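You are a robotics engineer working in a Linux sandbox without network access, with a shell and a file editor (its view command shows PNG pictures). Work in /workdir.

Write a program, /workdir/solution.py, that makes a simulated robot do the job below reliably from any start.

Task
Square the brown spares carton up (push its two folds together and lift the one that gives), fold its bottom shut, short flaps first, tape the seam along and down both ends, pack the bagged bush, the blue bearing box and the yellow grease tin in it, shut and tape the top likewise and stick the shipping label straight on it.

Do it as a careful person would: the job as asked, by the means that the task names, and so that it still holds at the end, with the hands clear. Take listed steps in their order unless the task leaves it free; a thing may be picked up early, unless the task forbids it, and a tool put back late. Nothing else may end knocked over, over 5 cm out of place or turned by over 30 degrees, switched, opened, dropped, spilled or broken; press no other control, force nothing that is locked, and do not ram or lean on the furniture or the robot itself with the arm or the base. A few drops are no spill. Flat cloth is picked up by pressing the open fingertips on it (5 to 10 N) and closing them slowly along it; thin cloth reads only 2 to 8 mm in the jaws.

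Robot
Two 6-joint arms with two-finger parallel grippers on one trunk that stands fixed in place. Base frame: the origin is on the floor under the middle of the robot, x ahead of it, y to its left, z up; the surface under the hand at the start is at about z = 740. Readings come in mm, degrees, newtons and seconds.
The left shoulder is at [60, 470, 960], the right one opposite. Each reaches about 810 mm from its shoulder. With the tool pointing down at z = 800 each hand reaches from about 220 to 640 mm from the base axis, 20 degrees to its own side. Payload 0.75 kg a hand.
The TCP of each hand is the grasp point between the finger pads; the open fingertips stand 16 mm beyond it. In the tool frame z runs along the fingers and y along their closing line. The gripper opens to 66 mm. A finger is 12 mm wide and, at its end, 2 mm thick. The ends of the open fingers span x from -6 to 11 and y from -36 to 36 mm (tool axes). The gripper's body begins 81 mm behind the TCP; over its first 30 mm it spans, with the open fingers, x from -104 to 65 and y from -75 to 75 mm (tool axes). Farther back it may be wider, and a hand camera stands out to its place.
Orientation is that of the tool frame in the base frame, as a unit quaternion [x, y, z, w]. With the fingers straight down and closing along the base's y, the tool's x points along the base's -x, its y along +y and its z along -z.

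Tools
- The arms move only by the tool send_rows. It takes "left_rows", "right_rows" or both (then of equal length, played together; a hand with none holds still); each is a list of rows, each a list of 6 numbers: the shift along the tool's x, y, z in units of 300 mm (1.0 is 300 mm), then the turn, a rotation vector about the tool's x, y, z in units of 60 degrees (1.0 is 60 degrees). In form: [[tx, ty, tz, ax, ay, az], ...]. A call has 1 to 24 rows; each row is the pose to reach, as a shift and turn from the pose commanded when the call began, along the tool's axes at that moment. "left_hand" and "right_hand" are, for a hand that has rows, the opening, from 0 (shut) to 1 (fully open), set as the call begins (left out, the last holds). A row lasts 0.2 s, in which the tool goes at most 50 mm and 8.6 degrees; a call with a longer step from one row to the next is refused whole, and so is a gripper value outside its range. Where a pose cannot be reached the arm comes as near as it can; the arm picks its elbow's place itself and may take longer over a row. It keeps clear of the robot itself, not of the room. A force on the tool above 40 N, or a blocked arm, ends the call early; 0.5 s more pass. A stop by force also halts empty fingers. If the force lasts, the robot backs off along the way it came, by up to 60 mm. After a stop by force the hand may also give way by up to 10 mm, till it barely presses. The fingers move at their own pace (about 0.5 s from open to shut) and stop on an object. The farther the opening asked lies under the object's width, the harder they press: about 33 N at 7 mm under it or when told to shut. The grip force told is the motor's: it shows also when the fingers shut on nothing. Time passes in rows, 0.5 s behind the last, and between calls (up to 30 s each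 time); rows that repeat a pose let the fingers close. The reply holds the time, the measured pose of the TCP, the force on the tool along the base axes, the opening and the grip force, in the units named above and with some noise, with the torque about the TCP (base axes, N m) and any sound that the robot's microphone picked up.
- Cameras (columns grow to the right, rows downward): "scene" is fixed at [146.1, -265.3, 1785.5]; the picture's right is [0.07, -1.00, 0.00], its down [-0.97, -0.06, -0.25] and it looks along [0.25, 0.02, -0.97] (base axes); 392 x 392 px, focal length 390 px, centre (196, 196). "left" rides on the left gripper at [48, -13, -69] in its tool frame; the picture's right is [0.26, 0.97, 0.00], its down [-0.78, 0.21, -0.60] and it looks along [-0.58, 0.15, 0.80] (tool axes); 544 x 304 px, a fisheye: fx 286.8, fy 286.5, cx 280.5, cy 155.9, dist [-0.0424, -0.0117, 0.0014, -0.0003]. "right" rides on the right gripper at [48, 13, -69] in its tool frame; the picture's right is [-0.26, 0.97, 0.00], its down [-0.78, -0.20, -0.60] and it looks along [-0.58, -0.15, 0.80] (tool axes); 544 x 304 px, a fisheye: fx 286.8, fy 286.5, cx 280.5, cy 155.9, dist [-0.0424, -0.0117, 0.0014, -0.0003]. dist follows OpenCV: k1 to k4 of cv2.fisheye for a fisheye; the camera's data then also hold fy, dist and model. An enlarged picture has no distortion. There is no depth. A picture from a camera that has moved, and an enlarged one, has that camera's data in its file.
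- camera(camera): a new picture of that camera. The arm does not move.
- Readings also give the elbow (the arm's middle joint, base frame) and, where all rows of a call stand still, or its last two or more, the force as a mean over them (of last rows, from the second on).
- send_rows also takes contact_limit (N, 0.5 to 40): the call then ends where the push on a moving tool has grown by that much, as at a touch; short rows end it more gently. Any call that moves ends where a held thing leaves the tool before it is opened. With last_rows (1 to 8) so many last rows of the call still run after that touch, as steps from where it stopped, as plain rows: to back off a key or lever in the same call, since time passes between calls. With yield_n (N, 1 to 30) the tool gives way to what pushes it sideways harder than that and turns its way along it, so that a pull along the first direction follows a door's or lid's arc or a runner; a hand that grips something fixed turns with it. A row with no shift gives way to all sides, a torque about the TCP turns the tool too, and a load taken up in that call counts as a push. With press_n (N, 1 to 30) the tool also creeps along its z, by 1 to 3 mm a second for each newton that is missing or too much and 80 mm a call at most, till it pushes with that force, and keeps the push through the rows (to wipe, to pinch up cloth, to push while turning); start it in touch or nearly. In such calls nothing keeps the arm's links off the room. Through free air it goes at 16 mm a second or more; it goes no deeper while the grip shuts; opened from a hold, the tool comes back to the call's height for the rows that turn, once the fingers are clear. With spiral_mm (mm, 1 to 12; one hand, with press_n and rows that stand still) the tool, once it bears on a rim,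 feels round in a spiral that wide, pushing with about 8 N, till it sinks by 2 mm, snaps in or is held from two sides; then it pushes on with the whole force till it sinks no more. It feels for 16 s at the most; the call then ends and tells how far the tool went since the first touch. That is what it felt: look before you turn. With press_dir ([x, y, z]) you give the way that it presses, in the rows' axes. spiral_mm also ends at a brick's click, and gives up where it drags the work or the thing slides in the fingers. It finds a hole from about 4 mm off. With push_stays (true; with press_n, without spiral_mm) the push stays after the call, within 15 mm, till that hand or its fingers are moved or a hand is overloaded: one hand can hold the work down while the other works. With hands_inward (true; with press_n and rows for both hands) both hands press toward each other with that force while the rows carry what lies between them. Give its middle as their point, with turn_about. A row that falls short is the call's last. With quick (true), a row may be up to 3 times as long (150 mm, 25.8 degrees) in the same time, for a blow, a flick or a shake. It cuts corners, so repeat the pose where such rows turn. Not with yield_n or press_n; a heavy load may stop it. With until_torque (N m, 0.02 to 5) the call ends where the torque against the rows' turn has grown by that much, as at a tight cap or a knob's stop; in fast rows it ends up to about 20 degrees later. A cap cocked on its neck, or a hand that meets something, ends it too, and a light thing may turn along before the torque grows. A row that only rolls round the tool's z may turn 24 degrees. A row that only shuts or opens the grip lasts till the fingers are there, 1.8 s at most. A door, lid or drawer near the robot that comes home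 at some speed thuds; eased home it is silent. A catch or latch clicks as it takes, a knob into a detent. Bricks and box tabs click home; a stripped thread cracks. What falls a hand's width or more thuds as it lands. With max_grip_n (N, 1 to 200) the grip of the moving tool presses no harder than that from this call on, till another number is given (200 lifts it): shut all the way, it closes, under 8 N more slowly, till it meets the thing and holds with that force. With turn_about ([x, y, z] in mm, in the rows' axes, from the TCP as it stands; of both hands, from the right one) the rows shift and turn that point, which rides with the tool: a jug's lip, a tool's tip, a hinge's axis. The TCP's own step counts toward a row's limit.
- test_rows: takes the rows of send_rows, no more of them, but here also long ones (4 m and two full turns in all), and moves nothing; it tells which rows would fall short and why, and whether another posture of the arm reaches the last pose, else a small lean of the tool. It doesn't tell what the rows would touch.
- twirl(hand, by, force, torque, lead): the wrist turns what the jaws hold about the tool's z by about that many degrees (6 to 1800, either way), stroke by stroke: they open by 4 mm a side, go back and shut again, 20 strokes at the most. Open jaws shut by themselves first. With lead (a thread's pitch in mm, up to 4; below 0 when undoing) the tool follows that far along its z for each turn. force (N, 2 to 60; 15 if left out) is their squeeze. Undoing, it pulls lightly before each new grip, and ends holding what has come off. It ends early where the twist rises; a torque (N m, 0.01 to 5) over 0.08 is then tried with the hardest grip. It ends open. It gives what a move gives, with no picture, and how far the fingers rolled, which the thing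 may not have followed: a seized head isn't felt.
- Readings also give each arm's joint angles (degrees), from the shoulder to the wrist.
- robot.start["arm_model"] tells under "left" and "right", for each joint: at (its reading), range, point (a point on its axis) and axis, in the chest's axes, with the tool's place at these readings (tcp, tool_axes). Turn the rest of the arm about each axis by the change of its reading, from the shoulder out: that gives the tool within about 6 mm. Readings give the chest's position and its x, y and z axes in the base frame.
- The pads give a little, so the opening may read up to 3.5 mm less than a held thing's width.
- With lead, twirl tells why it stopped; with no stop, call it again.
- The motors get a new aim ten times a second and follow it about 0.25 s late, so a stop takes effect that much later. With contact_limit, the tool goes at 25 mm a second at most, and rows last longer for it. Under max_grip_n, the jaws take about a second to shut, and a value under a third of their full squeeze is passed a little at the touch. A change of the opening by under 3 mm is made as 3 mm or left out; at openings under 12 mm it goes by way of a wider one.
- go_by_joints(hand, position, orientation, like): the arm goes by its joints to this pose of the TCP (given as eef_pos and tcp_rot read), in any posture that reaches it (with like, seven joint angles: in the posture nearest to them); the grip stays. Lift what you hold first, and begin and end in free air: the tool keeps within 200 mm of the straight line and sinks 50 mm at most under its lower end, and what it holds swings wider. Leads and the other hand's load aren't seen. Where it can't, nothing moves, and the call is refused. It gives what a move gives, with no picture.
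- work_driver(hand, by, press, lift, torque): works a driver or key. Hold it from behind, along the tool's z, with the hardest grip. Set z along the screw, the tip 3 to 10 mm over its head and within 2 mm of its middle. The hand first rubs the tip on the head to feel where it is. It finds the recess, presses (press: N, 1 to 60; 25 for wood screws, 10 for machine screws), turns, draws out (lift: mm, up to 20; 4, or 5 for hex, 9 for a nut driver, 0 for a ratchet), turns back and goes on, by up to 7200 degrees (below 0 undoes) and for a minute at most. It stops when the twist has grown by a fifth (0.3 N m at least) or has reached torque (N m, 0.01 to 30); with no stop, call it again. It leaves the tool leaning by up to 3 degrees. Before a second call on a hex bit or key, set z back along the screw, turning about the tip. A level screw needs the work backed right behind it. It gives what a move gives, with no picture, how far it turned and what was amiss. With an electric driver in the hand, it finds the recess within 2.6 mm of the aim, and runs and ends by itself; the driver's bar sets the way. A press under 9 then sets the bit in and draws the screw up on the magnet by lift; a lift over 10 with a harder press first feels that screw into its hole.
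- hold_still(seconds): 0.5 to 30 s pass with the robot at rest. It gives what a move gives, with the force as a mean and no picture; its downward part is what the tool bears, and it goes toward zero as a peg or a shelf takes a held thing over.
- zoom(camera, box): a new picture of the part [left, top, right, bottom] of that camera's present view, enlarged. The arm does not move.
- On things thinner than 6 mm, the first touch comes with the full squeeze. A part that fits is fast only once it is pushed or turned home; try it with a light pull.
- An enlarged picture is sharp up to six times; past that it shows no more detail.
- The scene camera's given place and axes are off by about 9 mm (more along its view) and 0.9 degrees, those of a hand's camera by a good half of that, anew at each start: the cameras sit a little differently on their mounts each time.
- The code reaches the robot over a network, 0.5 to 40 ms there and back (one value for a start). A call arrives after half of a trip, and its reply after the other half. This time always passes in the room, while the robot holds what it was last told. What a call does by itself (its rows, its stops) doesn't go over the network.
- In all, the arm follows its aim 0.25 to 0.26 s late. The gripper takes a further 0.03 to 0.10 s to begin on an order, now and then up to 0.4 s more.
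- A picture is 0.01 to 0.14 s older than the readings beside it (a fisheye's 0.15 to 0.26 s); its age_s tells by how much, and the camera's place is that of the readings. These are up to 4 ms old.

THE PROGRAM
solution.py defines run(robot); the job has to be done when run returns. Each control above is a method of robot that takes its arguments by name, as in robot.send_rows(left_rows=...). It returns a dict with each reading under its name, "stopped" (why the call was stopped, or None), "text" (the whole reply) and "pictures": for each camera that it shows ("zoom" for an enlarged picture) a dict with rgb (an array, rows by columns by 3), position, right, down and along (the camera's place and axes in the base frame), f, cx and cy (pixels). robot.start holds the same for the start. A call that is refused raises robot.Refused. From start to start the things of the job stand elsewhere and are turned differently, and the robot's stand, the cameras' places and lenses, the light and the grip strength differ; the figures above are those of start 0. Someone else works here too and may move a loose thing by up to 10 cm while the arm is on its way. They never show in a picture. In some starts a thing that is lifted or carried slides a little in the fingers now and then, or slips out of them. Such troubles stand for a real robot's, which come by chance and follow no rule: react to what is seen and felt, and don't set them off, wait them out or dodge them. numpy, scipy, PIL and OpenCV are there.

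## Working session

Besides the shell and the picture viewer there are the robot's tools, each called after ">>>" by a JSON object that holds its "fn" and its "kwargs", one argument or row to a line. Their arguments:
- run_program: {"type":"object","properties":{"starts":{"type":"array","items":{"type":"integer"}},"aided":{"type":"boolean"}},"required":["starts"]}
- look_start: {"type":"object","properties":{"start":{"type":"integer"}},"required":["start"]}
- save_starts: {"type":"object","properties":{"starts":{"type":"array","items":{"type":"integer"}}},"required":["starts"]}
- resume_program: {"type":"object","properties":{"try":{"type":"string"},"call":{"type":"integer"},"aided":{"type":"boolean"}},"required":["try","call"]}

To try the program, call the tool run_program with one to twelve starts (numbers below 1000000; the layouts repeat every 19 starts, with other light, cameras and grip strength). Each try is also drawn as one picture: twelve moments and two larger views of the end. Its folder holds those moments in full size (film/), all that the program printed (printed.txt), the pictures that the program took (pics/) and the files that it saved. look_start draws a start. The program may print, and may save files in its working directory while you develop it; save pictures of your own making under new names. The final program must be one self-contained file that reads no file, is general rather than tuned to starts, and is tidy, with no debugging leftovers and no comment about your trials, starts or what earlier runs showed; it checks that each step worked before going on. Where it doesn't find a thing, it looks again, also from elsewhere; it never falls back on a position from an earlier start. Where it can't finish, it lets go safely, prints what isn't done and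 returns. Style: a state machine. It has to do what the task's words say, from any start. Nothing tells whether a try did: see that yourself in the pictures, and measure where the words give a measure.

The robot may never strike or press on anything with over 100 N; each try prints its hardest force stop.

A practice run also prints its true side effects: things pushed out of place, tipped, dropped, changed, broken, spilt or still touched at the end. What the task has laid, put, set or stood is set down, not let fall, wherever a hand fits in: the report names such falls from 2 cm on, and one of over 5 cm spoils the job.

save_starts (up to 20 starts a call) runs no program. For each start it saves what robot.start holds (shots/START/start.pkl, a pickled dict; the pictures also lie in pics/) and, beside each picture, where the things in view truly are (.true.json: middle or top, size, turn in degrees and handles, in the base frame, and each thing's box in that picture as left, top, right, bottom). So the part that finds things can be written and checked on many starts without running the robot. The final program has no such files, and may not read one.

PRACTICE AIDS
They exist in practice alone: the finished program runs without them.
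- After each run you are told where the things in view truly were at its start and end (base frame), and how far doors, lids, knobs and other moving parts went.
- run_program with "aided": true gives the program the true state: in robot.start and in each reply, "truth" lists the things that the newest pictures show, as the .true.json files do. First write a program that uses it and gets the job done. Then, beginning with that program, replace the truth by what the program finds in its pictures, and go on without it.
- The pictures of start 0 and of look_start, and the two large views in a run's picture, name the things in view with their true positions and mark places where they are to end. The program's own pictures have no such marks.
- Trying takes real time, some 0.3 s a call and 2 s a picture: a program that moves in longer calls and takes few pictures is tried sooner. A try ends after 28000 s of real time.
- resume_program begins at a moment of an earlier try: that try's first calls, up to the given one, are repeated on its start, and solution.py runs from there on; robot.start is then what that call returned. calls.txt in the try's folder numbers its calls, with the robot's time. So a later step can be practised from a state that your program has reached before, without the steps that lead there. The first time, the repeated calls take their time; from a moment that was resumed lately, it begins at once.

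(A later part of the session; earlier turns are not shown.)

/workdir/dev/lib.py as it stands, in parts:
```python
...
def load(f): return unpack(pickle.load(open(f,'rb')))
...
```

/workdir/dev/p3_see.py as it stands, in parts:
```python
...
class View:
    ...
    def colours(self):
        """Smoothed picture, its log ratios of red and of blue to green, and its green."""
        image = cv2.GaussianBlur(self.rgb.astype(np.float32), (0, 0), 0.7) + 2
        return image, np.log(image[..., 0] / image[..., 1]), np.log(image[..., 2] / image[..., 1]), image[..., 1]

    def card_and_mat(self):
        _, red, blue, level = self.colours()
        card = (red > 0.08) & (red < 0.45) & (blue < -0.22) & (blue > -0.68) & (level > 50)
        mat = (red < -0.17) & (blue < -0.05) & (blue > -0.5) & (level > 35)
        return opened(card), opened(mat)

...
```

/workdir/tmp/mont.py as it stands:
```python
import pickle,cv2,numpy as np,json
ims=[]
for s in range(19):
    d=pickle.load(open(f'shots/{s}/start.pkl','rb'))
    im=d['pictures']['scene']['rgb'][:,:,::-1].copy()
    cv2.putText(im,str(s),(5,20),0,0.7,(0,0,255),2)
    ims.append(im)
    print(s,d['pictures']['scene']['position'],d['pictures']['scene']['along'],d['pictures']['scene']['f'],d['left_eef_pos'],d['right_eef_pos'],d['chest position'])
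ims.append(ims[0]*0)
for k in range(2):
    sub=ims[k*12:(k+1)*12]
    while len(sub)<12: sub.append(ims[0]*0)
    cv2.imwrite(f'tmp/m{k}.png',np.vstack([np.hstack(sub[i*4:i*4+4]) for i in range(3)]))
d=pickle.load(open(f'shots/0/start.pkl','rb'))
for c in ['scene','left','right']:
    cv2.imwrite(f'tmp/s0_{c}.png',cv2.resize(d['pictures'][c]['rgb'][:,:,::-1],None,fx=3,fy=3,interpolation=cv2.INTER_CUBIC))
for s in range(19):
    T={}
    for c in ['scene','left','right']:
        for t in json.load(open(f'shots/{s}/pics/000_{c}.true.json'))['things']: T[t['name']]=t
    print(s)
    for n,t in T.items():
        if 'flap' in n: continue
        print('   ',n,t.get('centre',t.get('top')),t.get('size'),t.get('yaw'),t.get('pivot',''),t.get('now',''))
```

```bash
cd /workdir; for e in e6 e13 e22 e23 e24 e25; do echo "#### $e"; cat dev/$e.py; done
```

```text
#### e6
def phi(g,F,name=None):
    v=g.look(F[:3,3]+V(0,-40,60),560); t={t['name']:t for t in g.robot.fresh}
    if name: keep(v,name)
    l=t.get('brown spares carton left wall'); b=t.get('brown spares carton back wall'); c=t.get('brown spares carton')
    return (l and l['now'], b and (round(180-b['now'],1),b['centre']))
def square(g,F):
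    def L(y,z,a): return F@shift(0,y,z)@turn(x=-a)@turn(z=-90)@DOWN@shift(x=2)@TIP
    def R(y,z,a): return F@shift(0,y,z)@turn(x=a)@turn(z=90)@DOWN@shift(x=5,z=11)@shift(z=-11)@shift(z=11)@TIP@shift(z=0)
    CON=V(-5.4,0,5)   # contact on the right finger
    def R(y,z,a): return F@shift(0,y,z)@turn(x=a)@turn(z=90)@DOWN@shift(*-CON)
    def corner(h): return apply(inv(F)@g.pose(h),V(-2,0,16) if h=='left' else CON)
    def st(tag,*a): say('  ',tag,corner('left'),corner('right'),g.force('left').round(),g.force('right').round(),*a)
    g.jump('left',L(140,150,20)); g.jump('right',R(-310,150,0))
    g.move({'left':L(130,30,22),'right':R(-302,40,0)},grip={'left':36,'right':36})
    yA=120; aL=24; zr=14
    g.move({'left':L(yA+5,10*sin(aL)+10,aL),'right':R(yA-422,20,0)})
    g.move({'left':L(yA+5,10*sin(aL)-2,aL),'right':R(yA-422,zr,0)},step=4); zl=corner('left')[2]; st('down')
    g.move({'left':L(yA+5,zl-1,aL),'right':R(yA-397,zr,0)},step=4,push={'left':V(0,0,-6)}); st('contact')
    yA=corner('left')[1]; yC=corner('right')[1]
    g.move({'left':[L(yA,zl-1,aL)]*4,'right':R(yC,zr,0)},push={'left':V(0,-8,-6),'right':V(0,8,0)})
    g.move({'left':L(yA,zl-1,aL),'right':R(yC,zr+14,0)},step=6); st('lifted')
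    g.stay(HANDS,6,push={'left':V(0,-20,-7),'right':V(0,20,-1)}); st('20N')
    g.move({'left':L(yA,zl-1,aL),'right':R(yC+3,zr+60,0)},step=6); st('up')
    for Fq in (24,27,30):
        if corner('left')[1]-corner('right')[1]<yA-yC-13: break
        g.stay(HANDS,2,push={'left':V(0,-Fq,-6),'right':V(0,Fq,-Fq*0.15)}); st(Fq)
    else: return
    def arc(p,d=0): return R(yC-d+170*(1-cos(p)),170*sin(p)+7.4,np.interp(p,[40,80,110,150],[0,-25,-25,-45]))
    g.move({'left':[L(yA,zl-1,aL)]*2,'right':arc(25)},push={'left':V(0,-5,-6),'right':V(0,5,-1)}); st('25',phi(g,F,'a25'))
    g.move({'left':L(yA,zl+2,aL),'right':[arc(p) for p in np.linspace(25,45,4)[1:]]},step=15,push={'left':V(0,-2,0),'right':V(0,2,0)}); st(45,phi(g,F,'a45'))
    d=170 if g.S==15 else 110
    g.move({'left':L(yA-d,zl+4,35),'right':arc(45,d)},step=12); st('shifted',phi(g,F,'a46'))
    g.move({'left':L(yA-d,zl+4,35),'right':[arc(p,d) for p in np.linspace(45,80,6)[1:]]},step=15,push={'left':V(0,-3,0),'right':V(0,3,0)}); st(80,phi(g,F,'a80'))
    g.stay(HANDS,push={'right':V(0,3,-7)})
    g.move({'left':[L(yA-d+60,60,35),L(yA+100,250,10)]},push={'left':V(0,0,0)},step=20); st('alone',phi(g,F,'a81'))
    save(g,'alone',dict(F=F,yC=yC,d=d))
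    over(g,F,yC,d,PM if g.S==15 else 135)
def over(g,F,yC,d,p1):
    CON=V(-5.4,0,5)
    def R(y,z,a): return F@shift(0,y,z)@turn(x=a)@turn(z=90)@DOWN@shift(*-CON)
    def arc(p,d=0): return R(yC-d+170*(1-cos(p)),170*sin(p)+7.4,np.interp(p,[40,80,110,135,170],[0,-25,-25,-30,-20]))
    def st(tag,*a): say('  ',tag,apply(inv(F)@g.pose('right'),CON),g.force('right').round(),*a)
    g.move({'right':[arc(p,d) for p in np.linspace(80,100,4)]},step=15,push={'right':V(0,3,-7)})
    g.move({'right':[arc(p,d) for p in np.linspace(100,p1,7)[1:]]},step=15,push={'right':V(0,1,-3)}); st(p1,phi(g,F))
    if g.S==13:
        g.move({'right':arc(135,d)},step=5); g.stay(['right'],6,push={'right':V(0,14,-24)}); st('pressed',phi(g,F)); g.stay(['right'],3,push={'right':V(0,1,-3)})
    for a,b in ((p1,100),(100,75),(75,45)):
        g.move({'right':[arc(p,d) for p in np.linspace(a,b,5)[1:]]},step=12,push={'right':V(0,1,0)}); st(b,phi(g,F))
    save(g,'sq',dict(F=F))
PM=130
def main(g,st):
    import os; say(os.getcwd())
    if st: return over(g,st['F'],st['yC'],st['d'],PM)
    x,y,yaw=calibrated(g); F=shift(x,y,TABLE)@turn(z=yaw)
    square(g,F)
#### e13
def gunat(p,lean):
    T=np.eye(4); T[:3,:3]=np.column_stack([-Z,-Y,-X]); return shift(*p)@turn(x=-lean)@T@shift(-104,60)
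H=shift(-84,-27,-6)@turn(y=-36)@DOWN
def takegun(g,B):
    g.jump('right',PARK['right']); g.look(V(449,-566,780),380); t=g.robot.truth.get('red tape gun',dict(centre=(399,-566,769),yaw=10)); G=shift(*t['centre'])@turn(z=t['yaw'])@shift(38,10)
    g.jump('right',G@H@shift(z=-120)); g.move({'right':G@H@shift(z=-40)},grip={'right':50}); g.move({'right':G@H},step=10)
    g.grip({'right':0},6)
    g.move({'right':shift(z=40)@G@H},step=8,push={'right':5*Z}); g.move({'right':shift(z=200)@G@H},step=25);show(g,'lift',['right'])
    return G
B=[block(shift(526,80,777),120,118,75),block(shift(399,-566,769)@turn(z=10),307,125,58),block(shift(261,49,755),50,50,30),block(shift(369,117,760),42,42,40)]
def main(g,st):
    S=shift(340,-175,740)@turn(z=24)
    g.move({'right':shift(0,-20,60)@g.aim('right')},push={'right':V(0,0,0)})
    turn_carton(g,shift(370,-247,828.7)@turn(z=1),S@shift(z=136.8),(-136.8,136.8,-88.7,88.7),90,(0,30),B); pic(g,'a'); S=stance(g,S); save(g,'stood',dict(S=S))
    fold_short_flaps(g,S,183.6,B); pic(g,'b'); S=stance(g,S); g.jump('left',PARK['left']); save(g,'half',dict(S=S))
    crease_short_flap(g,S,183.6,'left',B); pic(g,'c'); S=stance(g,S)
    crease_short_flap(g,S,183.6,'right',B); pic(g,'d'); S=stance(g,S); save(g,'shorts',dict(S=S))
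    fold_long_flaps(g,S,187.6,B); pic(g,'e')
    G=takegun(g,B); pic(g,'f'); S=stance(g,S)
    g.move({'right':S@gunat((0,-190,215),0)@H},step=25,swing=5); pic(g,'g'); keep(g.see('left'),'h'); save(g,'gun',dict(S=S,G=G))
#### e22
def main(g,st):
    S,G,H=st['S'],st['G'],st['H']; top=191.3; t=Stroke(g,S,top,H); off=135.7; L=62
    def see(n): keep(g.see('left'),n+'l'); pic(g,n+'s',(290,-70,900),260)
    keep(g.see('right'),'r0')
    g.stay(['left'],3,push={'left':-16*Z})
    t.go([(-160,-60,5)],step=15); t.go([(-141,-60,5)],step=5); say('free',t.felt(-1))
    push=t.on_wall(-1,-off,(-60,-40,-20,-5),5,5)
    dy=t.roller()[1]+off; inhand(g,H); keep(g.see('right'),'r1')
    t.go([(-off,3,5)],(push*0.7,0)); t.go([(-136+dy,14,6),(-124+dy,19,8),(-115+dy,19,10)])
    t.go([(-115+dy,14,10)]*3,(0,-8)); dz=t.roller()[2]-12
    t.go([(-60,12+dz,15),(10,12+dz,18)],(0,-8),8)
    g.move({'left':shift(*S[:3,:3]@V(0,10,25))@g.aim('left')},step=10,push={'left':NO_PUSH})
    g.move({'left':[corner_hold(S,top,30),corner_hold(S,top,8)]},step=20,swing=3,grip={'left':20})
    g.move({'left':corner_hold(S,top)},step=5); g.stay(['left'],3,push={'left':-16*Z})
    t.go([(60,12+dz,30),(105,12+dz,50)],(0,-7),8); t.go([(123+dy,12+dz,57)],(0,-6))
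    t.go([(142+dy,8,L),(142+dy,-14,L)]); say('free',t.felt(1))
    push=t.on_wall(1,off+dy,(-14,-30,-45,-60),L,5)
    inhand(g,H); keep(g.see('right'),'r2'); save(g,'wall',dict(S=S,G=G,H=H,dy=dy,dz=dz))
    t.go([(138+dy,-60,37),(142+dy,-55,22)],(-3,0)); t.go([(160,-55,45),(175,-55,55)],step=5); see('a')
    t.go([(165,-20,45)],step=5); see('b')
    t.go([(165,10,40)],step=5); see('c')
    t.go([(165,50,30)],step=5); see('d')
    putback(g,G,H); seewall(g,S,top,'w')
    g.move({'left':shift(*S[:3,:3]@V(0,60,60))@g.aim('left')},push={'left':NO_PUSH})
    tgt=apply(S,V(0,124,top-30))
    def make(a,e): return [gaze('left',tgt,S[:3,:3]@V(sin(e),-cos(e),-0.7),230,V(cos(a),sin(a),0))@turn(y=8)]
    o,_,q=choose(g.arm['left'],make,[(a,e) for a in (0,30,180,210) for e in (0,-20,-40)],B+GB); travel(g,'left',make(*o)[0],q,B+GB+[carton_block(S,top)]); g.grip({'left':66},2)
    keep(zoomat(g,'left',tgt,200),'v'); g.jump('left',PARK['left']); g.jump('right',PARK['right']); pic(g,'top',S[:3,3]+190*Z,330); save(g,'taped',dict(S=S,G=G,H=H))
#### e23
def carry(g,h,name,src,dst,depth,B,extra=[]):
    cost,ways=plan_carry(g.arm[h],name,src,dst,depth,B)
    if not ways: return False
    (q,pick),(p,put)=ways; w=ITEMS[name][0]
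    travel(g,h,pick[0],q,B+extra); g.grip({h:66},2); g.settle([h]); v=g.see(h); v.truth=g.robot.fresh; keep(v,'h_'+name[:3]+h[0])
    g.move({h:[shift(z=30)@pick[1]]},step=25); g.move({h:pick[1]},step=10); show(g,'at',[h])
    g.grip({h:0},5); g.move({h:pick[0]},step=20); show(g,'up',[h]); v=g.see(h); v.truth=g.robot.fresh; keep(v,'i_'+name[:3]+h[0])
    g.arm[h].load=V([0,0,10,38]); travel(g,h,put[0],p,B+extra); g.arm[h].load=Arm.load
    g.move({h:shift(z=25)@put[1]},step=20); show(g,'near',[h]); g.move({h:shift(z=-2)@put[1]},step=6); show(g,'down',[h]); pic(g,'p_'+name[:3]+h[0],put[1][:3,3],400)
    g.grip({h:w+10},3); g.move({h:[shift(z=30)@put[1],put[0]]},step=20)
    return True
def main(g,st):
    S=st['S']; pic(g,'a'); S=stance(g,S); Bf=B[:1]
    things={'blue bearing box':shift(284,238,740)@turn(z=-159),'yellow grease tin':shift(261,49,740),'bagged bush':shift(369,117,740)}
    S2=shift(350,-185,740)@turn(z=26)
    turn_carton(g,S@shift(z=136.8),S2@shift(z=54.5),(-88.7,88.7,-136.8,54.5),180,(0,-30),B+GB)
    for h in HANDS: travel(g,h,PARK[h],g.arm[h].solve(PARK[h],V(0,0,90,0,90,0)),B+GB+[carton_block(S2,191)])
    pic(g,'b'); S=stance(g,S2); walls(g); say(S[:3,3],bearing(S[:2,0])); save(g,'flipped',dict(st,S=S))
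    packed=[]
    for name in ('yellow grease tin','blue bearing box','bagged bush'):
        others=Bf+GB+[item_block(n,p) for n,p in things.items() if n!=name]+open_carton(S,191)
        dst=S@shift(*BERTHS[name],6); C=[carton_block(S,191)]
        if not carry(g,'right',name,things[name],dst,191,others,C):
            spot=shift(300,40,740)
            carry(g,'left',name,things[name],spot,0,others,C); travel(g,'left',PARK['left'],g.arm['left'].solve(PARK['left'],V(0,0,90,0,90,0)),others+C)
            pic(g,'r_'+name[:3],spot[:3,3],300); t=g.robot.truth.get(name,dict(centre=spot[:3,3],yaw=0)); say(t)
            carry(g,'right',name,shift(*t['centre'][:2],740)@turn(z=t['yaw']),dst,191,others,C)
        things[name]=dst
        travel(g,'right',PARK['right'],g.arm['right'].solve(PARK['right'],V(0,0,90,0,90,0)),others+C)
        pic(g,'c_'+name[:3]); S=stance(g,S); say('  ',[(n[:4],apply(inv(S),g.robot.truth[n]['centre']),g.robot.truth[n].get('tilt')) for n in things if n in g.robot.truth],S[:3,3],bearing(S[:2,0]))
    save(g,'packed',dict(st,S=S))
#### e24
def main(g,st):
    S=st['S']; top=191.3; Lb=shift(500,80,815); C=[carton_block(S,top)]; h='left'
    def side(n,tgt,d=(0.2,1,-0.35)):
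        keep(zoomat(g,'right',tgt,260),n+'r'); pic(g,n+'s',tgt,300); t=g.robot.truth.get('shipping label'); say('   LABEL',t)
    def P(x,z,pitch,flip): return Lb@tips_at(V(x,0,z),V(cos(pitch),0,-sin(pitch)),flip*V(sin(pitch),0,cos(pitch)))
    def make(pitch,flip): return [P(-85,70,pitch,flip),P(-85,0,pitch,flip),P(-43,0,pitch,flip),P(-60,25,pitch,flip),P(-110,80,pitch,flip)]
    o,_,q=choose(g.arm[h],make,[(25,1),(25,-1)],B+C,28); w=make(*o); flip=o[1]
    tgt=V(450,80,830)
    def mk(a,e): return [gaze('right',tgt,V(sin(e),cos(e),-0.9),330,V(cos(a),sin(a),0))@turn(y=8)]
    o2,_,q2=choose(g.arm['right'],mk,[(a,e) for a in (0,180,30,210) for e in (0,-15,15,-30)],B+GB+C); travel(g,'right',mk(*o2)[0],q2,B+GB+C)
    travel(g,h,w[0],q,B+C); g.move({h:w[1]},grip={h:28},step=20); g.settle([h]); keep(g.see(h),'al'); side('a',tgt)
    g.move({h:w[2]},step=8); show(g,'in',[h]); keep(g.see(h),'bl'); side('b',tgt)
    g.grip({h:0},5); show(g,'shut',[h]); side('c',tgt); save(g,'pinched',dict(st,flip=flip))
    g.move({h:w[3]},step=6); show(g,'pull',[h]); side('d',tgt)
    g.move({h:w[4]},step=10); show(g,'off',[h]); keep(g.see(h),'el'); side('e',tgt); save(g,'label',dict(st,flip=flip))
#### e25
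def main(g,st):
    S=shift(354.5,-176,740)@turn(z=31.4); top=191.3; C=[carton_block(S,top)]; h='left'; flip=st['flip']
    Lb=S@shift(43,0,top)@turn(z=-90)
    def side(n):
        pic(g,n+'s',Lb[:3,3],300); keep(g.see('right'),n+'r'); t=g.robot.truth.get('shipping label'); say('   LABEL',apply(inv(Lb),t['centre']),t['yaw'],t['tilt'],t['foot_top_z'])
    def P(x,z,pitch): return Lb@tips_at(V(x,0,z),V(cos(pitch),0,-sin(pitch)),flip*V(sin(pitch),0,cos(pitch)))
    def R(x,z,lean,f): return Lb@tips_at(V(x,0,z+5*sin(lean)),V(-sin(lean),0,-cos(lean)),f*Y)
    def mk(lean,f): return [R(120,90,lean,f),R(40,30,lean,f),R(40,0,lean,f),R(-50,0,lean,f)]
    o,_,q=choose(g.arm['right'],mk,[(l,f) for l in (15,30) for f in (1,-1)],B+GB,50); travel(g,'right',mk(*o)[0],q,B+GB+C); g.grip({'right':50},2)
    g.move({h:[shift(z=140)@g.aim(h),P(-20,90,25)]},step=25); g.settle([h]); side('a')
    g.move({h:P(-20,60,25)},step=8); side('b')
    g.move({h:[P(-30,35,25),P(-37,12,27)]},step=6); show(g,'laid',[h]); side('c')
    g.move({'right':R(40,20,*o)},step=20); g.move({'right':R(40,0,*o)},step=6); g.stay(['right'],3,push={'right':-8*Z}); show(g,'press')
    g.move({'right':[R(40,12,*o),R(15,12,*o)]},step=10,push={'right':NO_PUSH}); g.move({'right':R(15,0,*o)},step=6); g.stay(['right'],3,push={'right':-8*Z}); side('d')
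    g.move({h:P(-37,17,27)},grip={h:14},step=2); side('e')
    g.move({h:P(-70,17,27)},step=5); show(g,'out'); side('f')
    g.move({h:P(-130,80,27)},step=20); side('g')
    for x in (-8,-30,-50):
        g.move({'right':[shift(z=12)@g.aim('right'),R(x,14,*o)]},step=10,push={'right':NO_PUSH}); g.move({'right':R(x,0,*o)},step=6); g.stay(['right'],3,push={'right':-8*Z})
    g.move({'right':R(120,90,*o)},step=15,push={'right':NO_PUSH}); side('h')
```

```bash
cd /workdir; cat dev/mont.py; python3 - <<'E'
import cv2,numpy as np
ims=[cv2.resize(cv2.imread(f'/workdir/shots/{s}/pics/000_scene.png'),(330,330),interpolation=cv2.INTER_AREA) for s in range(19)]
ims.append(np.zeros_like(ims[0]))
for s in range(19): cv2.putText(ims[s],str(s),(5,20),0,0.7,(0,0,255),2)
cv2.imwrite('tmp/a.png',np.vstack([np.hstack(ims[i*5:i*5+5]) for i in range(4)]))
E
python3 - <<'E'
import json
for c in ('scene','left','right'):
    for t in json.load(open(f'/workdir/shots/13/pics/000_{c}.true.json'))['things']: print(c,t)
E
```

```text
import sys,cv2,numpy as np,glob,os
# usage: mont.py run cols width names...
key=sorted(os.listdir('/workdir/runs'))[-1][:3] if sys.argv[1]=='last' else sys.argv[1]
runs=sorted(glob.glob('/workdir/runs/'+key)) or sorted(glob.glob('/workdir/runs/'+key+'*'))
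cols=int(sys.argv[2]); W=int(sys.argv[3])
fs=[]
for run in runs:
    for n in sys.argv[4:]: fs+=sorted(glob.glob(run+'/'+n+'.png'),key=lambda f:[int(t) if t.isdigit() else t for t in __import__('re').split(r'(\d+)',f)])
ims=[]
for f in fs:
    im=cv2.imread(f); im=cv2.resize(im,(W,int(im.shape[0]*W/im.shape[1])),interpolation=cv2.INTER_CUBIC if W>im.shape[1] else cv2.INTER_AREA)
    cv2.putText(im,(f.split('start')[-1].split('/')[0]+':' if len(runs)>1 else '')+os.path.basename(f)[:-4],(4,16),0,0.55,(255,0,255),2); ims.append(im)
rows=[]
for i in range(0,len(ims),cols):
    r=ims[i:i+cols]; H=max(x.shape[0] for x in r)
    r=[np.vstack([x,np.zeros((H-x.shape[0],W,3),np.uint8)]) for x in r]
    while len(r)<cols: r.append(np.zeros((H,W,3),np.uint8))
    rows.append(np.hstack(r))
cv2.imwrite('/workdir/tmp/a.png',np.vstack(rows)); print(run,len(fs))
scene {'name': 'brown spares carton', 'centre': [370.0, -145.0, 742.0], 'size': [240.0, 101.0, 4.0], 'yaw': -90.0, 'tilt': 0, 'foot_top_z': [740.0, 743.0]}
scene {'name': 'bagged bush', 'centre': [369.0, 117.0, 760.0], 'size': [42.0, 42.0, 40.0], 'yaw': 138.0, 'tilt': 0, 'foot_top_z': [740.0, 780.0], 'box': [107, 198, 125, 217]}
scene {'name': 'brown spares carton inside', 'top': [325.0, -145.0, 828.0], 'size': [228.0, 158.0], 'yaw': -90.0}
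scene {'name': 'blue bearing box', 'centre': [284.0, 238.0, 751.0], 'size': [52.0, 52.0, 22.0], 'yaw': -159.0, 'tilt': 0, 'foot_top_z': [740.0, 762.0], 'box': [56, 231, 84, 258]}
scene {'name': 'yellow grease tin', 'centre': [261.0, 49.0, 755.0], 'size': [50.0, 50.0, 30.0], 'yaw': -103.0, 'tilt': 0, 'foot_top_z': [740.0, 770.0], 'box': [134, 237, 155, 258]}
scene {'name': 'shipping label', 'centre': [500.0, 80.0, 815.0], 'size': [76.0, 114.0, 0.0], 'yaw': -90.0, 'tilt': 0, 'foot_top_z': [814.0, 816.0], 'box': [109, 129, 142, 173]}
scene {'name': 'label feeder', 'centre': [526.0, 80.0, 777.0], 'size': [120.0, 118.0, 75.0], 'yaw': -90.0, 'tilt': 0, 'foot_top_z': [740.0, 815.0], 'box': [101, 119, 152, 170]}
scene {'name': 'brown spares carton left bottom flap', 'centre': [280.0, -110.0, 749.0], 'handles': [[245.0, -137.0, 750.0]], 'moves': 'turns', 'axis': [0.0, -1.0, 0.03], 'pivot': [323.0, -110.0, 749.0], 'now': 0.0, 'shut_open': [90.0, 0.0], 'box': [174, 217, 240, 255]}
scene {'name': 'brown spares carton left wall', 'centre': [370.0, -110.0, 749.0], 'moves': 'turns', 'axis': [-1.0, 0.0, 0.0], 'pivot': [370.0, -195.0, 750.0], 'now': 2.0, 'shut_open': [90.0, 0.0], 'box': [170, 183, 238, 223]}
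scene {'name': 'brown spares carton front bottom flap', 'centre': [276.0, -145.0, 742.0], 'handles': [[241.0, -106.0, 742.0]], 'moves': 'turns', 'axis': [0.0, 1.0, 0.0], 'pivot': [319.0, -145.0, 742.0], 'now': 0.0, 'shut_open': [90.0, 0.0], 'box': [176, 219, 263, 257]}
scene {'name': 'brown spares carton left top flap', 'centre': [460.0, -110.0, 749.0], 'handles': [[495.0, -110.0, 749.0]], 'moves': 'turns', 'axis': [0.0, 1.0, -0.03], 'pivot': [417.0, -110.0, 749.0], 'now': 0.0, 'shut_open': [90.0, 0.0], 'box': [169, 151, 226, 187]}
scene {'name': 'brown spares carton back bottom flap', 'centre': [276.0, -315.0, 752.0], 'handles': [[241.0, -354.0, 752.0]], 'moves': 'turns', 'axis': [0.0, -1.0, 0.0], 'pivot': [319.0, -315.0, 752.0], 'now': 0.0, 'shut_open': [90.0, 0.0], 'box': [240, 215, 334, 252]}
scene {'name': 'brown spares carton back wall', 'centre': [370.0, -315.0, 752.0], 'moves': 'turns', 'axis': [-1.0, 0.0, 0.0], 'pivot': [370.0, -435.0, 750.0], 'now': 178.0, 'shut_open': [90.0, 0.0], 'box': [237, 173, 331, 219]}
scene {'name': 'brown spares carton front top flap', 'centre': [464.0, -145.0, 742.0], 'handles': [[499.0, -145.0, 742.0]], 'moves': 'turns', 'axis': [0.0, -1.0, 0.0], 'pivot': [421.0, -145.0, 742.0], 'now': 0.0, 'shut_open': [90.0, 0.0], 'box': [169, 150, 226, 155]}
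scene {'name': 'brown spares carton back top flap', 'centre': [464.0, -315.0, 752.0], 'handles': [[499.0, -315.0, 752.0]], 'moves': 'turns', 'axis': [0.0, 1.0, 0.0], 'pivot': [421.0, -315.0, 752.0], 'now': 0.0, 'shut_open': [90.0, 0.0], 'box': [246, 143, 325, 177]}
left {'name': 'brown spares carton', 'centre': [370.0, -145.0, 742.0], 'size': [240.0, 101.0, 4.0], 'yaw': -90.0, 'tilt': 0, 'foot_top_z': [740.0, 743.0], 'box': [15, -49, 159, 99]}
left {'name': 'bagged bush', 'centre': [369.0, 117.0, 760.0], 'size': [42.0, 42.0, 40.0], 'yaw': 138.0, 'tilt': 0, 'foot_top_z': [740.0, 780.0], 'box': [230, 34, 274, 81]}
left {'name': 'brown spares carton inside', 'top': [325.0, -145.0, 828.0], 'size': [228.0, 158.0], 'yaw': -90.0}
left {'name': 'blue bearing box', 'centre': [284.0, 238.0, 751.0], 'size': [52.0, 52.0, 22.0], 'yaw': -159.0, 'tilt': 0, 'foot_top_z': [740.0, 762.0], 'box': [350, -13, 412, 44]}
left {'name': 'yellow grease tin', 'centre': [261.0, 49.0, 755.0], 'size': [50.0, 50.0, 30.0], 'yaw': -103.0, 'tilt': 0, 'foot_top_z': [740.0, 770.0], 'box': [180, -77, 242, -25]}
left {'name': 'shipping label', 'centre': [500.0, 80.0, 815.0], 'size': [76.0, 114.0, 0.0], 'yaw': -90.0, 'tilt': 0, 'foot_top_z': [814.0, 816.0], 'box': [160, 126, 236, 220]}
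left {'name': 'label feeder', 'centre': [526.0, 80.0, 777.0], 'size': [120.0, 118.0, 75.0], 'yaw': -90.0, 'tilt': 0, 'foot_top_z': [740.0, 815.0], 'box': [144, 117, 253, 234]}
left {'name': 'brown spares carton left bottom flap', 'centre': [280.0, -110.0, 749.0], 'handles': [[245.0, -137.0, 750.0]], 'moves': 'turns', 'axis': [0.0, -1.0, 0.03], 'pivot': [323.0, -110.0, 749.0], 'now': 0.0, 'shut_open': [90.0, 0.0], 'box': [8, -111, 178, 47]}
left {'name': 'brown spares carton left wall', 'centre': [370.0, -110.0, 749.0], 'moves': 'turns', 'axis': [-1.0, 0.0, 0.0], 'pivot': [370.0, -195.0, 750.0], 'now': 2.0, 'shut_open': [90.0, 0.0], 'box': [15, -45, 157, 98]}
left {'name': 'brown spares carton front bottom flap', 'centre': [276.0, -145.0, 742.0], 'handles': [[241.0, -106.0, 742.0]], 'moves': 'turns', 'axis': [0.0, 1.0, 0.0], 'pivot': [319.0, -145.0, 742.0], 'now': 0.0, 'shut_open': [90.0, 0.0], 'box': [7, -113, 180, 45]}
left {'name': 'brown spares carton left top flap', 'centre': [460.0, -110.0, 749.0], 'handles': [[495.0, -110.0, 749.0]], 'moves': 'turns', 'axis': [0.0, 1.0, -0.03], 'pivot': [417.0, -110.0, 749.0], 'now': 0.0, 'shut_open': [90.0, 0.0], 'box': [30, 39, 135, 110]}
left {'name': 'brown spares carton back bottom flap', 'centre': [276.0, -315.0, 752.0], 'handles': [[241.0, -354.0, 752.0]], 'moves': 'turns', 'axis': [0.0, -1.0, 0.0], 'pivot': [319.0, -315.0, 752.0], 'now': 0.0, 'shut_open': [90.0, 0.0], 'box': [0, -82, 80, 23]}
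left {'name': 'brown spares carton back wall', 'centre': [370.0, -315.0, 752.0], 'moves': 'turns', 'axis': [-1.0, 0.0, 0.0], 'pivot': [370.0, -435.0, 750.0], 'now': 178.0, 'shut_open': [90.0, 0.0], 'box': [-16, -34, 69, 90]}
left {'name': 'brown spares carton front top flap', 'centre': [464.0, -145.0, 742.0], 'handles': [[499.0, -145.0, 742.0]], 'moves': 'turns', 'axis': [0.0, -1.0, 0.0], 'pivot': [421.0, -145.0, 742.0], 'now': 0.0, 'shut_open': [90.0, 0.0], 'box': [30, 41, 136, 110]}
left {'name': 'brown spares carton back top flap', 'centre': [464.0, -315.0, 752.0], 'handles': [[499.0, -315.0, 752.0]], 'moves': 'turns', 'axis': [0.0, 1.0, 0.0], 'pivot': [421.0, -315.0, 752.0], 'now': 0.0, 'shut_open': [90.0, 0.0], 'box': [-20, 32, 53, 124]}
right {'name': 'brown spares carton', 'centre': [370.0, -145.0, 742.0], 'size': [240.0, 101.0, 4.0], 'yaw': -90.0, 'tilt': 0, 'foot_top_z': [740.0, 743.0]}
right {'name': 'bagged bush', 'centre': [369.0, 117.0, 760.0], 'size': [42.0, 42.0, 40.0], 'yaw': 138.0, 'tilt': 0, 'foot_top_z': [740.0, 780.0], 'box': [455, 13, 497, 56]}
right {'name': 'brown spares carton inside', 'top': [325.0, -145.0, 828.0], 'size': [228.0, 158.0], 'yaw': -90.0}
right {'name': 'blue bearing box', 'centre': [284.0, 238.0, 751.0], 'size': [52.0, 52.0, 22.0], 'yaw': -159.0, 'tilt': 0, 'foot_top_z': [740.0, 762.0], 'box': [488, -51, 546, 23]}
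right {'name': 'yellow grease tin', 'centre': [261.0, 49.0, 755.0], 'size': [50.0, 50.0, 30.0], 'yaw': -103.0, 'tilt': 0, 'foot_top_z': [740.0, 770.0], 'box': [400, -64, 458, -12]}
right {'name': 'shipping label', 'centre': [500.0, 80.0, 815.0], 'size': [76.0, 114.0, 0.0], 'yaw': -90.0, 'tilt': 0, 'foot_top_z': [814.0, 816.0], 'box': [454, 88, 498, 119]}
right {'name': 'label feeder', 'centre': [526.0, 80.0, 777.0], 'size': [120.0, 118.0, 75.0], 'yaw': -90.0, 'tilt': 0, 'foot_top_z': [740.0, 815.0], 'box': [432, 86, 503, 121]}
right {'name': 'brown spares carton left bottom flap', 'centre': [280.0, -110.0, 749.0], 'handles': [[245.0, -137.0, 750.0]], 'moves': 'turns', 'axis': [0.0, -1.0, 0.03], 'pivot': [323.0, -110.0, 749.0], 'now': 0.0, 'shut_open': [90.0, 0.0], 'box': [238, -59, 388, 36]}
right {'name': 'brown spares carton left wall', 'centre': [370.0, -110.0, 749.0], 'moves': 'turns', 'axis': [-1.0, 0.0, 0.0], 'pivot': [370.0, -195.0, 750.0], 'now': 2.0, 'shut_open': [90.0, 0.0], 'box': [256, -2, 397, 98]}
right {'name': 'brown spares carton front bottom flap', 'centre': [276.0, -145.0, 742.0], 'handles': [[241.0, -106.0, 742.0]], 'moves': 'turns', 'axis': [0.0, 1.0, 0.0], 'pivot': [319.0, -145.0, 742.0], 'now': 0.0, 'shut_open': [90.0, 0.0], 'box': [233, -62, 386, 32]}
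right {'name': 'brown spares carton left top flap', 'centre': [460.0, -110.0, 749.0], 'handles': [[495.0, -110.0, 749.0]], 'moves': 'turns', 'axis': [0.0, 1.0, -0.03], 'pivot': [417.0, -110.0, 749.0], 'now': 0.0, 'shut_open': [90.0, 0.0], 'box': [279, 66, 396, 146]}
right {'name': 'brown spares carton back bottom flap', 'centre': [276.0, -315.0, 752.0], 'handles': [[241.0, -354.0, 752.0]], 'moves': 'turns', 'axis': [0.0, -1.0, 0.0], 'pivot': [319.0, -315.0, 752.0], 'now': 0.0, 'shut_open': [90.0, 0.0], 'box': [85, -33, 258, 84]}
right {'name': 'brown spares carton back wall', 'centre': [370.0, -315.0, 752.0], 'moves': 'turns', 'axis': [-1.0, 0.0, 0.0], 'pivot': [370.0, -435.0, 750.0], 'now': 178.0, 'shut_open': [90.0, 0.0], 'box': [107, 26, 278, 135]}
right {'name': 'brown spares carton front top flap', 'centre': [464.0, -145.0, 742.0], 'handles': [[499.0, -145.0, 742.0]], 'moves': 'turns', 'axis': [0.0, -1.0, 0.0], 'pivot': [421.0, -145.0, 742.0], 'now': 0.0, 'shut_open': [90.0, 0.0], 'box': [276, 94, 374, 144]}
right {'name': 'brown spares carton back top flap', 'centre': [464.0, -315.0, 752.0], 'handles': [[499.0, -315.0, 752.0]], 'moves': 'turns', 'axis': [0.0, 1.0, 0.0], 'pivot': [421.0, -315.0, 752.0], 'now': 0.0, 'shut_open': [90.0, 0.0], 'box': [139, 98, 289, 167]}
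```

View /workdir/tmp/a.png

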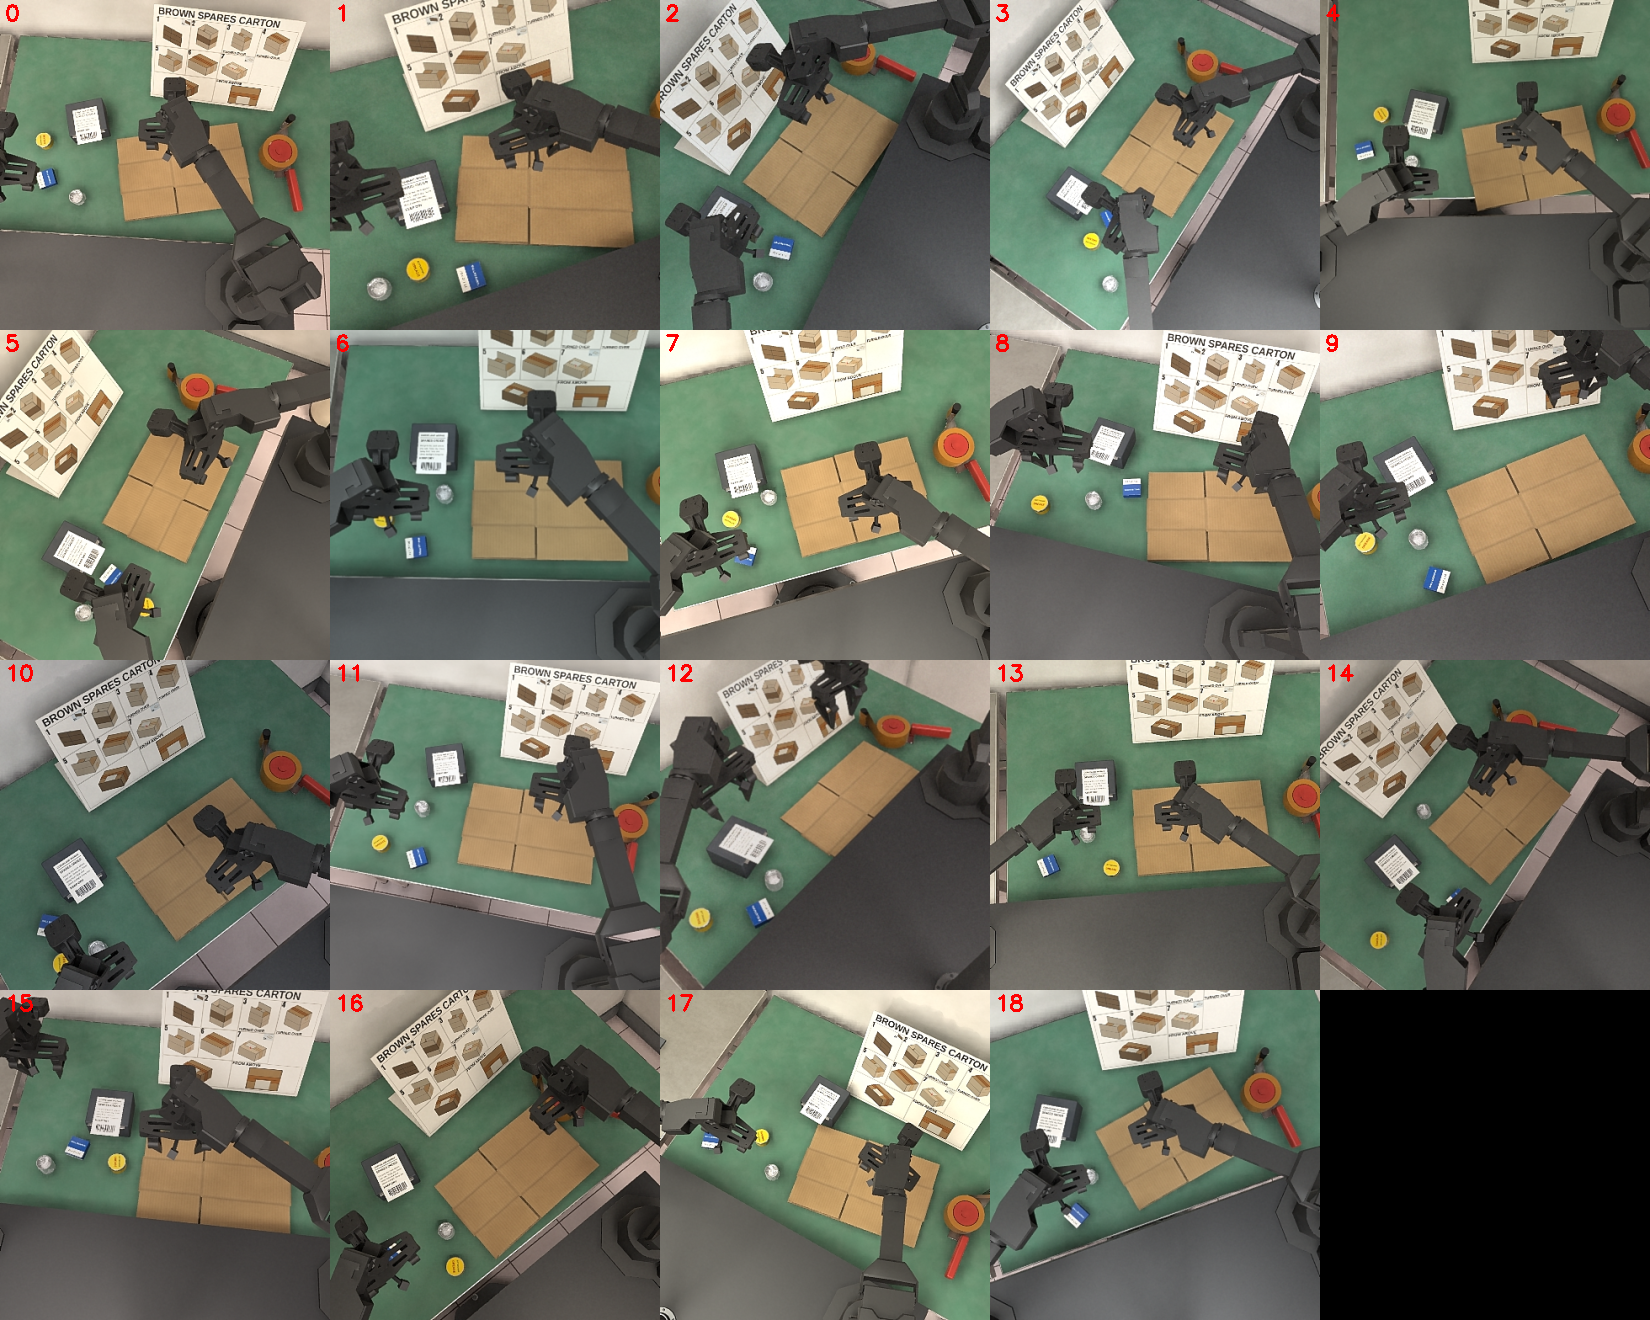

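```bash
cd /workdir; python3 - <<'E'
exec(open('/workdir/dev/lib.py').read())
for f in ['050_start13/r0','050_start13/r2','050_start13/w','050_start13/v','050_start13/top','051_start13/a','051_start13/h_yelr','051_start13/h_blul','051_start13/h_bagr','051_start13/r_blu','052_start13/al','052_start13/as','053_start13/hs']:
    try: v=load('runs/'+f+'.pkl')
    except Exception as e: print(f,'none'); continue
    _,r,b,l=v.colours(); m=v.card_and_mat()[1]
    print(f,v.rgb.shape,round(m.mean(),2),np.median(r[m]).round(2),np.median(b[m]).round(2),np.median(l[m]).round())
import cv2
fs=['050_start13/r0','050_start13/r2','051_start13/h_yelr','051_start13/h_blul','051_start13/h_bagr','051_start13/i_bagr','052_start13/al','052_start13/el','050_start13/al']
ims=[cv2.imread('runs/'+f+'.png') for f in fs]
ims=[i if i is not None else np.zeros((304,544,3),np.uint8) for i in ims]
cv2.imwrite('tmp/a.png',np.vstack([np.hstack(ims[i*3:i*3+3]) for i in range(3)]))
E
ls runs/051_start13 | grep png | tr '\n' ' '
```

```text
050_start13/r0 (304, 544, 3) 0.0 -0.26 -0.25 99.0
050_start13/r2 (304, 544, 3) 0.13 -0.3 -0.25 117.0
050_start13/w (544, 544, 3) 0.25 -0.28 -0.26 120.0
050_start13/v (544, 544, 3) 0.21 -0.31 -0.27 111.0
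050_start13/top (392, 392, 3) 0.56 -0.29 -0.25 125.0
051_start13/a (392, 392, 3) 0.58 -0.29 -0.25 112.0
051_start13/h_yelr (304, 544, 3) 0.26 -0.27 -0.24 144.0
051_start13/h_blul (304, 544, 3) 0.53 -0.32 -0.26 114.0
051_start13/h_bagr (304, 544, 3) 0.33 -0.3 -0.25 125.0
051_start13/r_blu (392, 392, 3) 0.73 -0.28 -0.24 122.0
052_start13/al (304, 544, 3) 0.32 -0.32 -0.26 79.0
052_start13/as (392, 392, 3) 0.64 -0.3 -0.25 114.0
053_start13/hs (392, 392, 3) 0.48 -0.29 -0.26 100.0
a.png b.png c_bag.png c_blu.png c_yel.png film.png h_bagl.png h_bagr.png h_blul.png h_blur.png h_yelr.png i_bagl.png i_bagr.png i_blul.png i_blur.png i_yelr.png p_bagl.png p_bagr.png p_blul.png p_blur.png p_yelr.png r_bag.png r_blu.png t.png 
```

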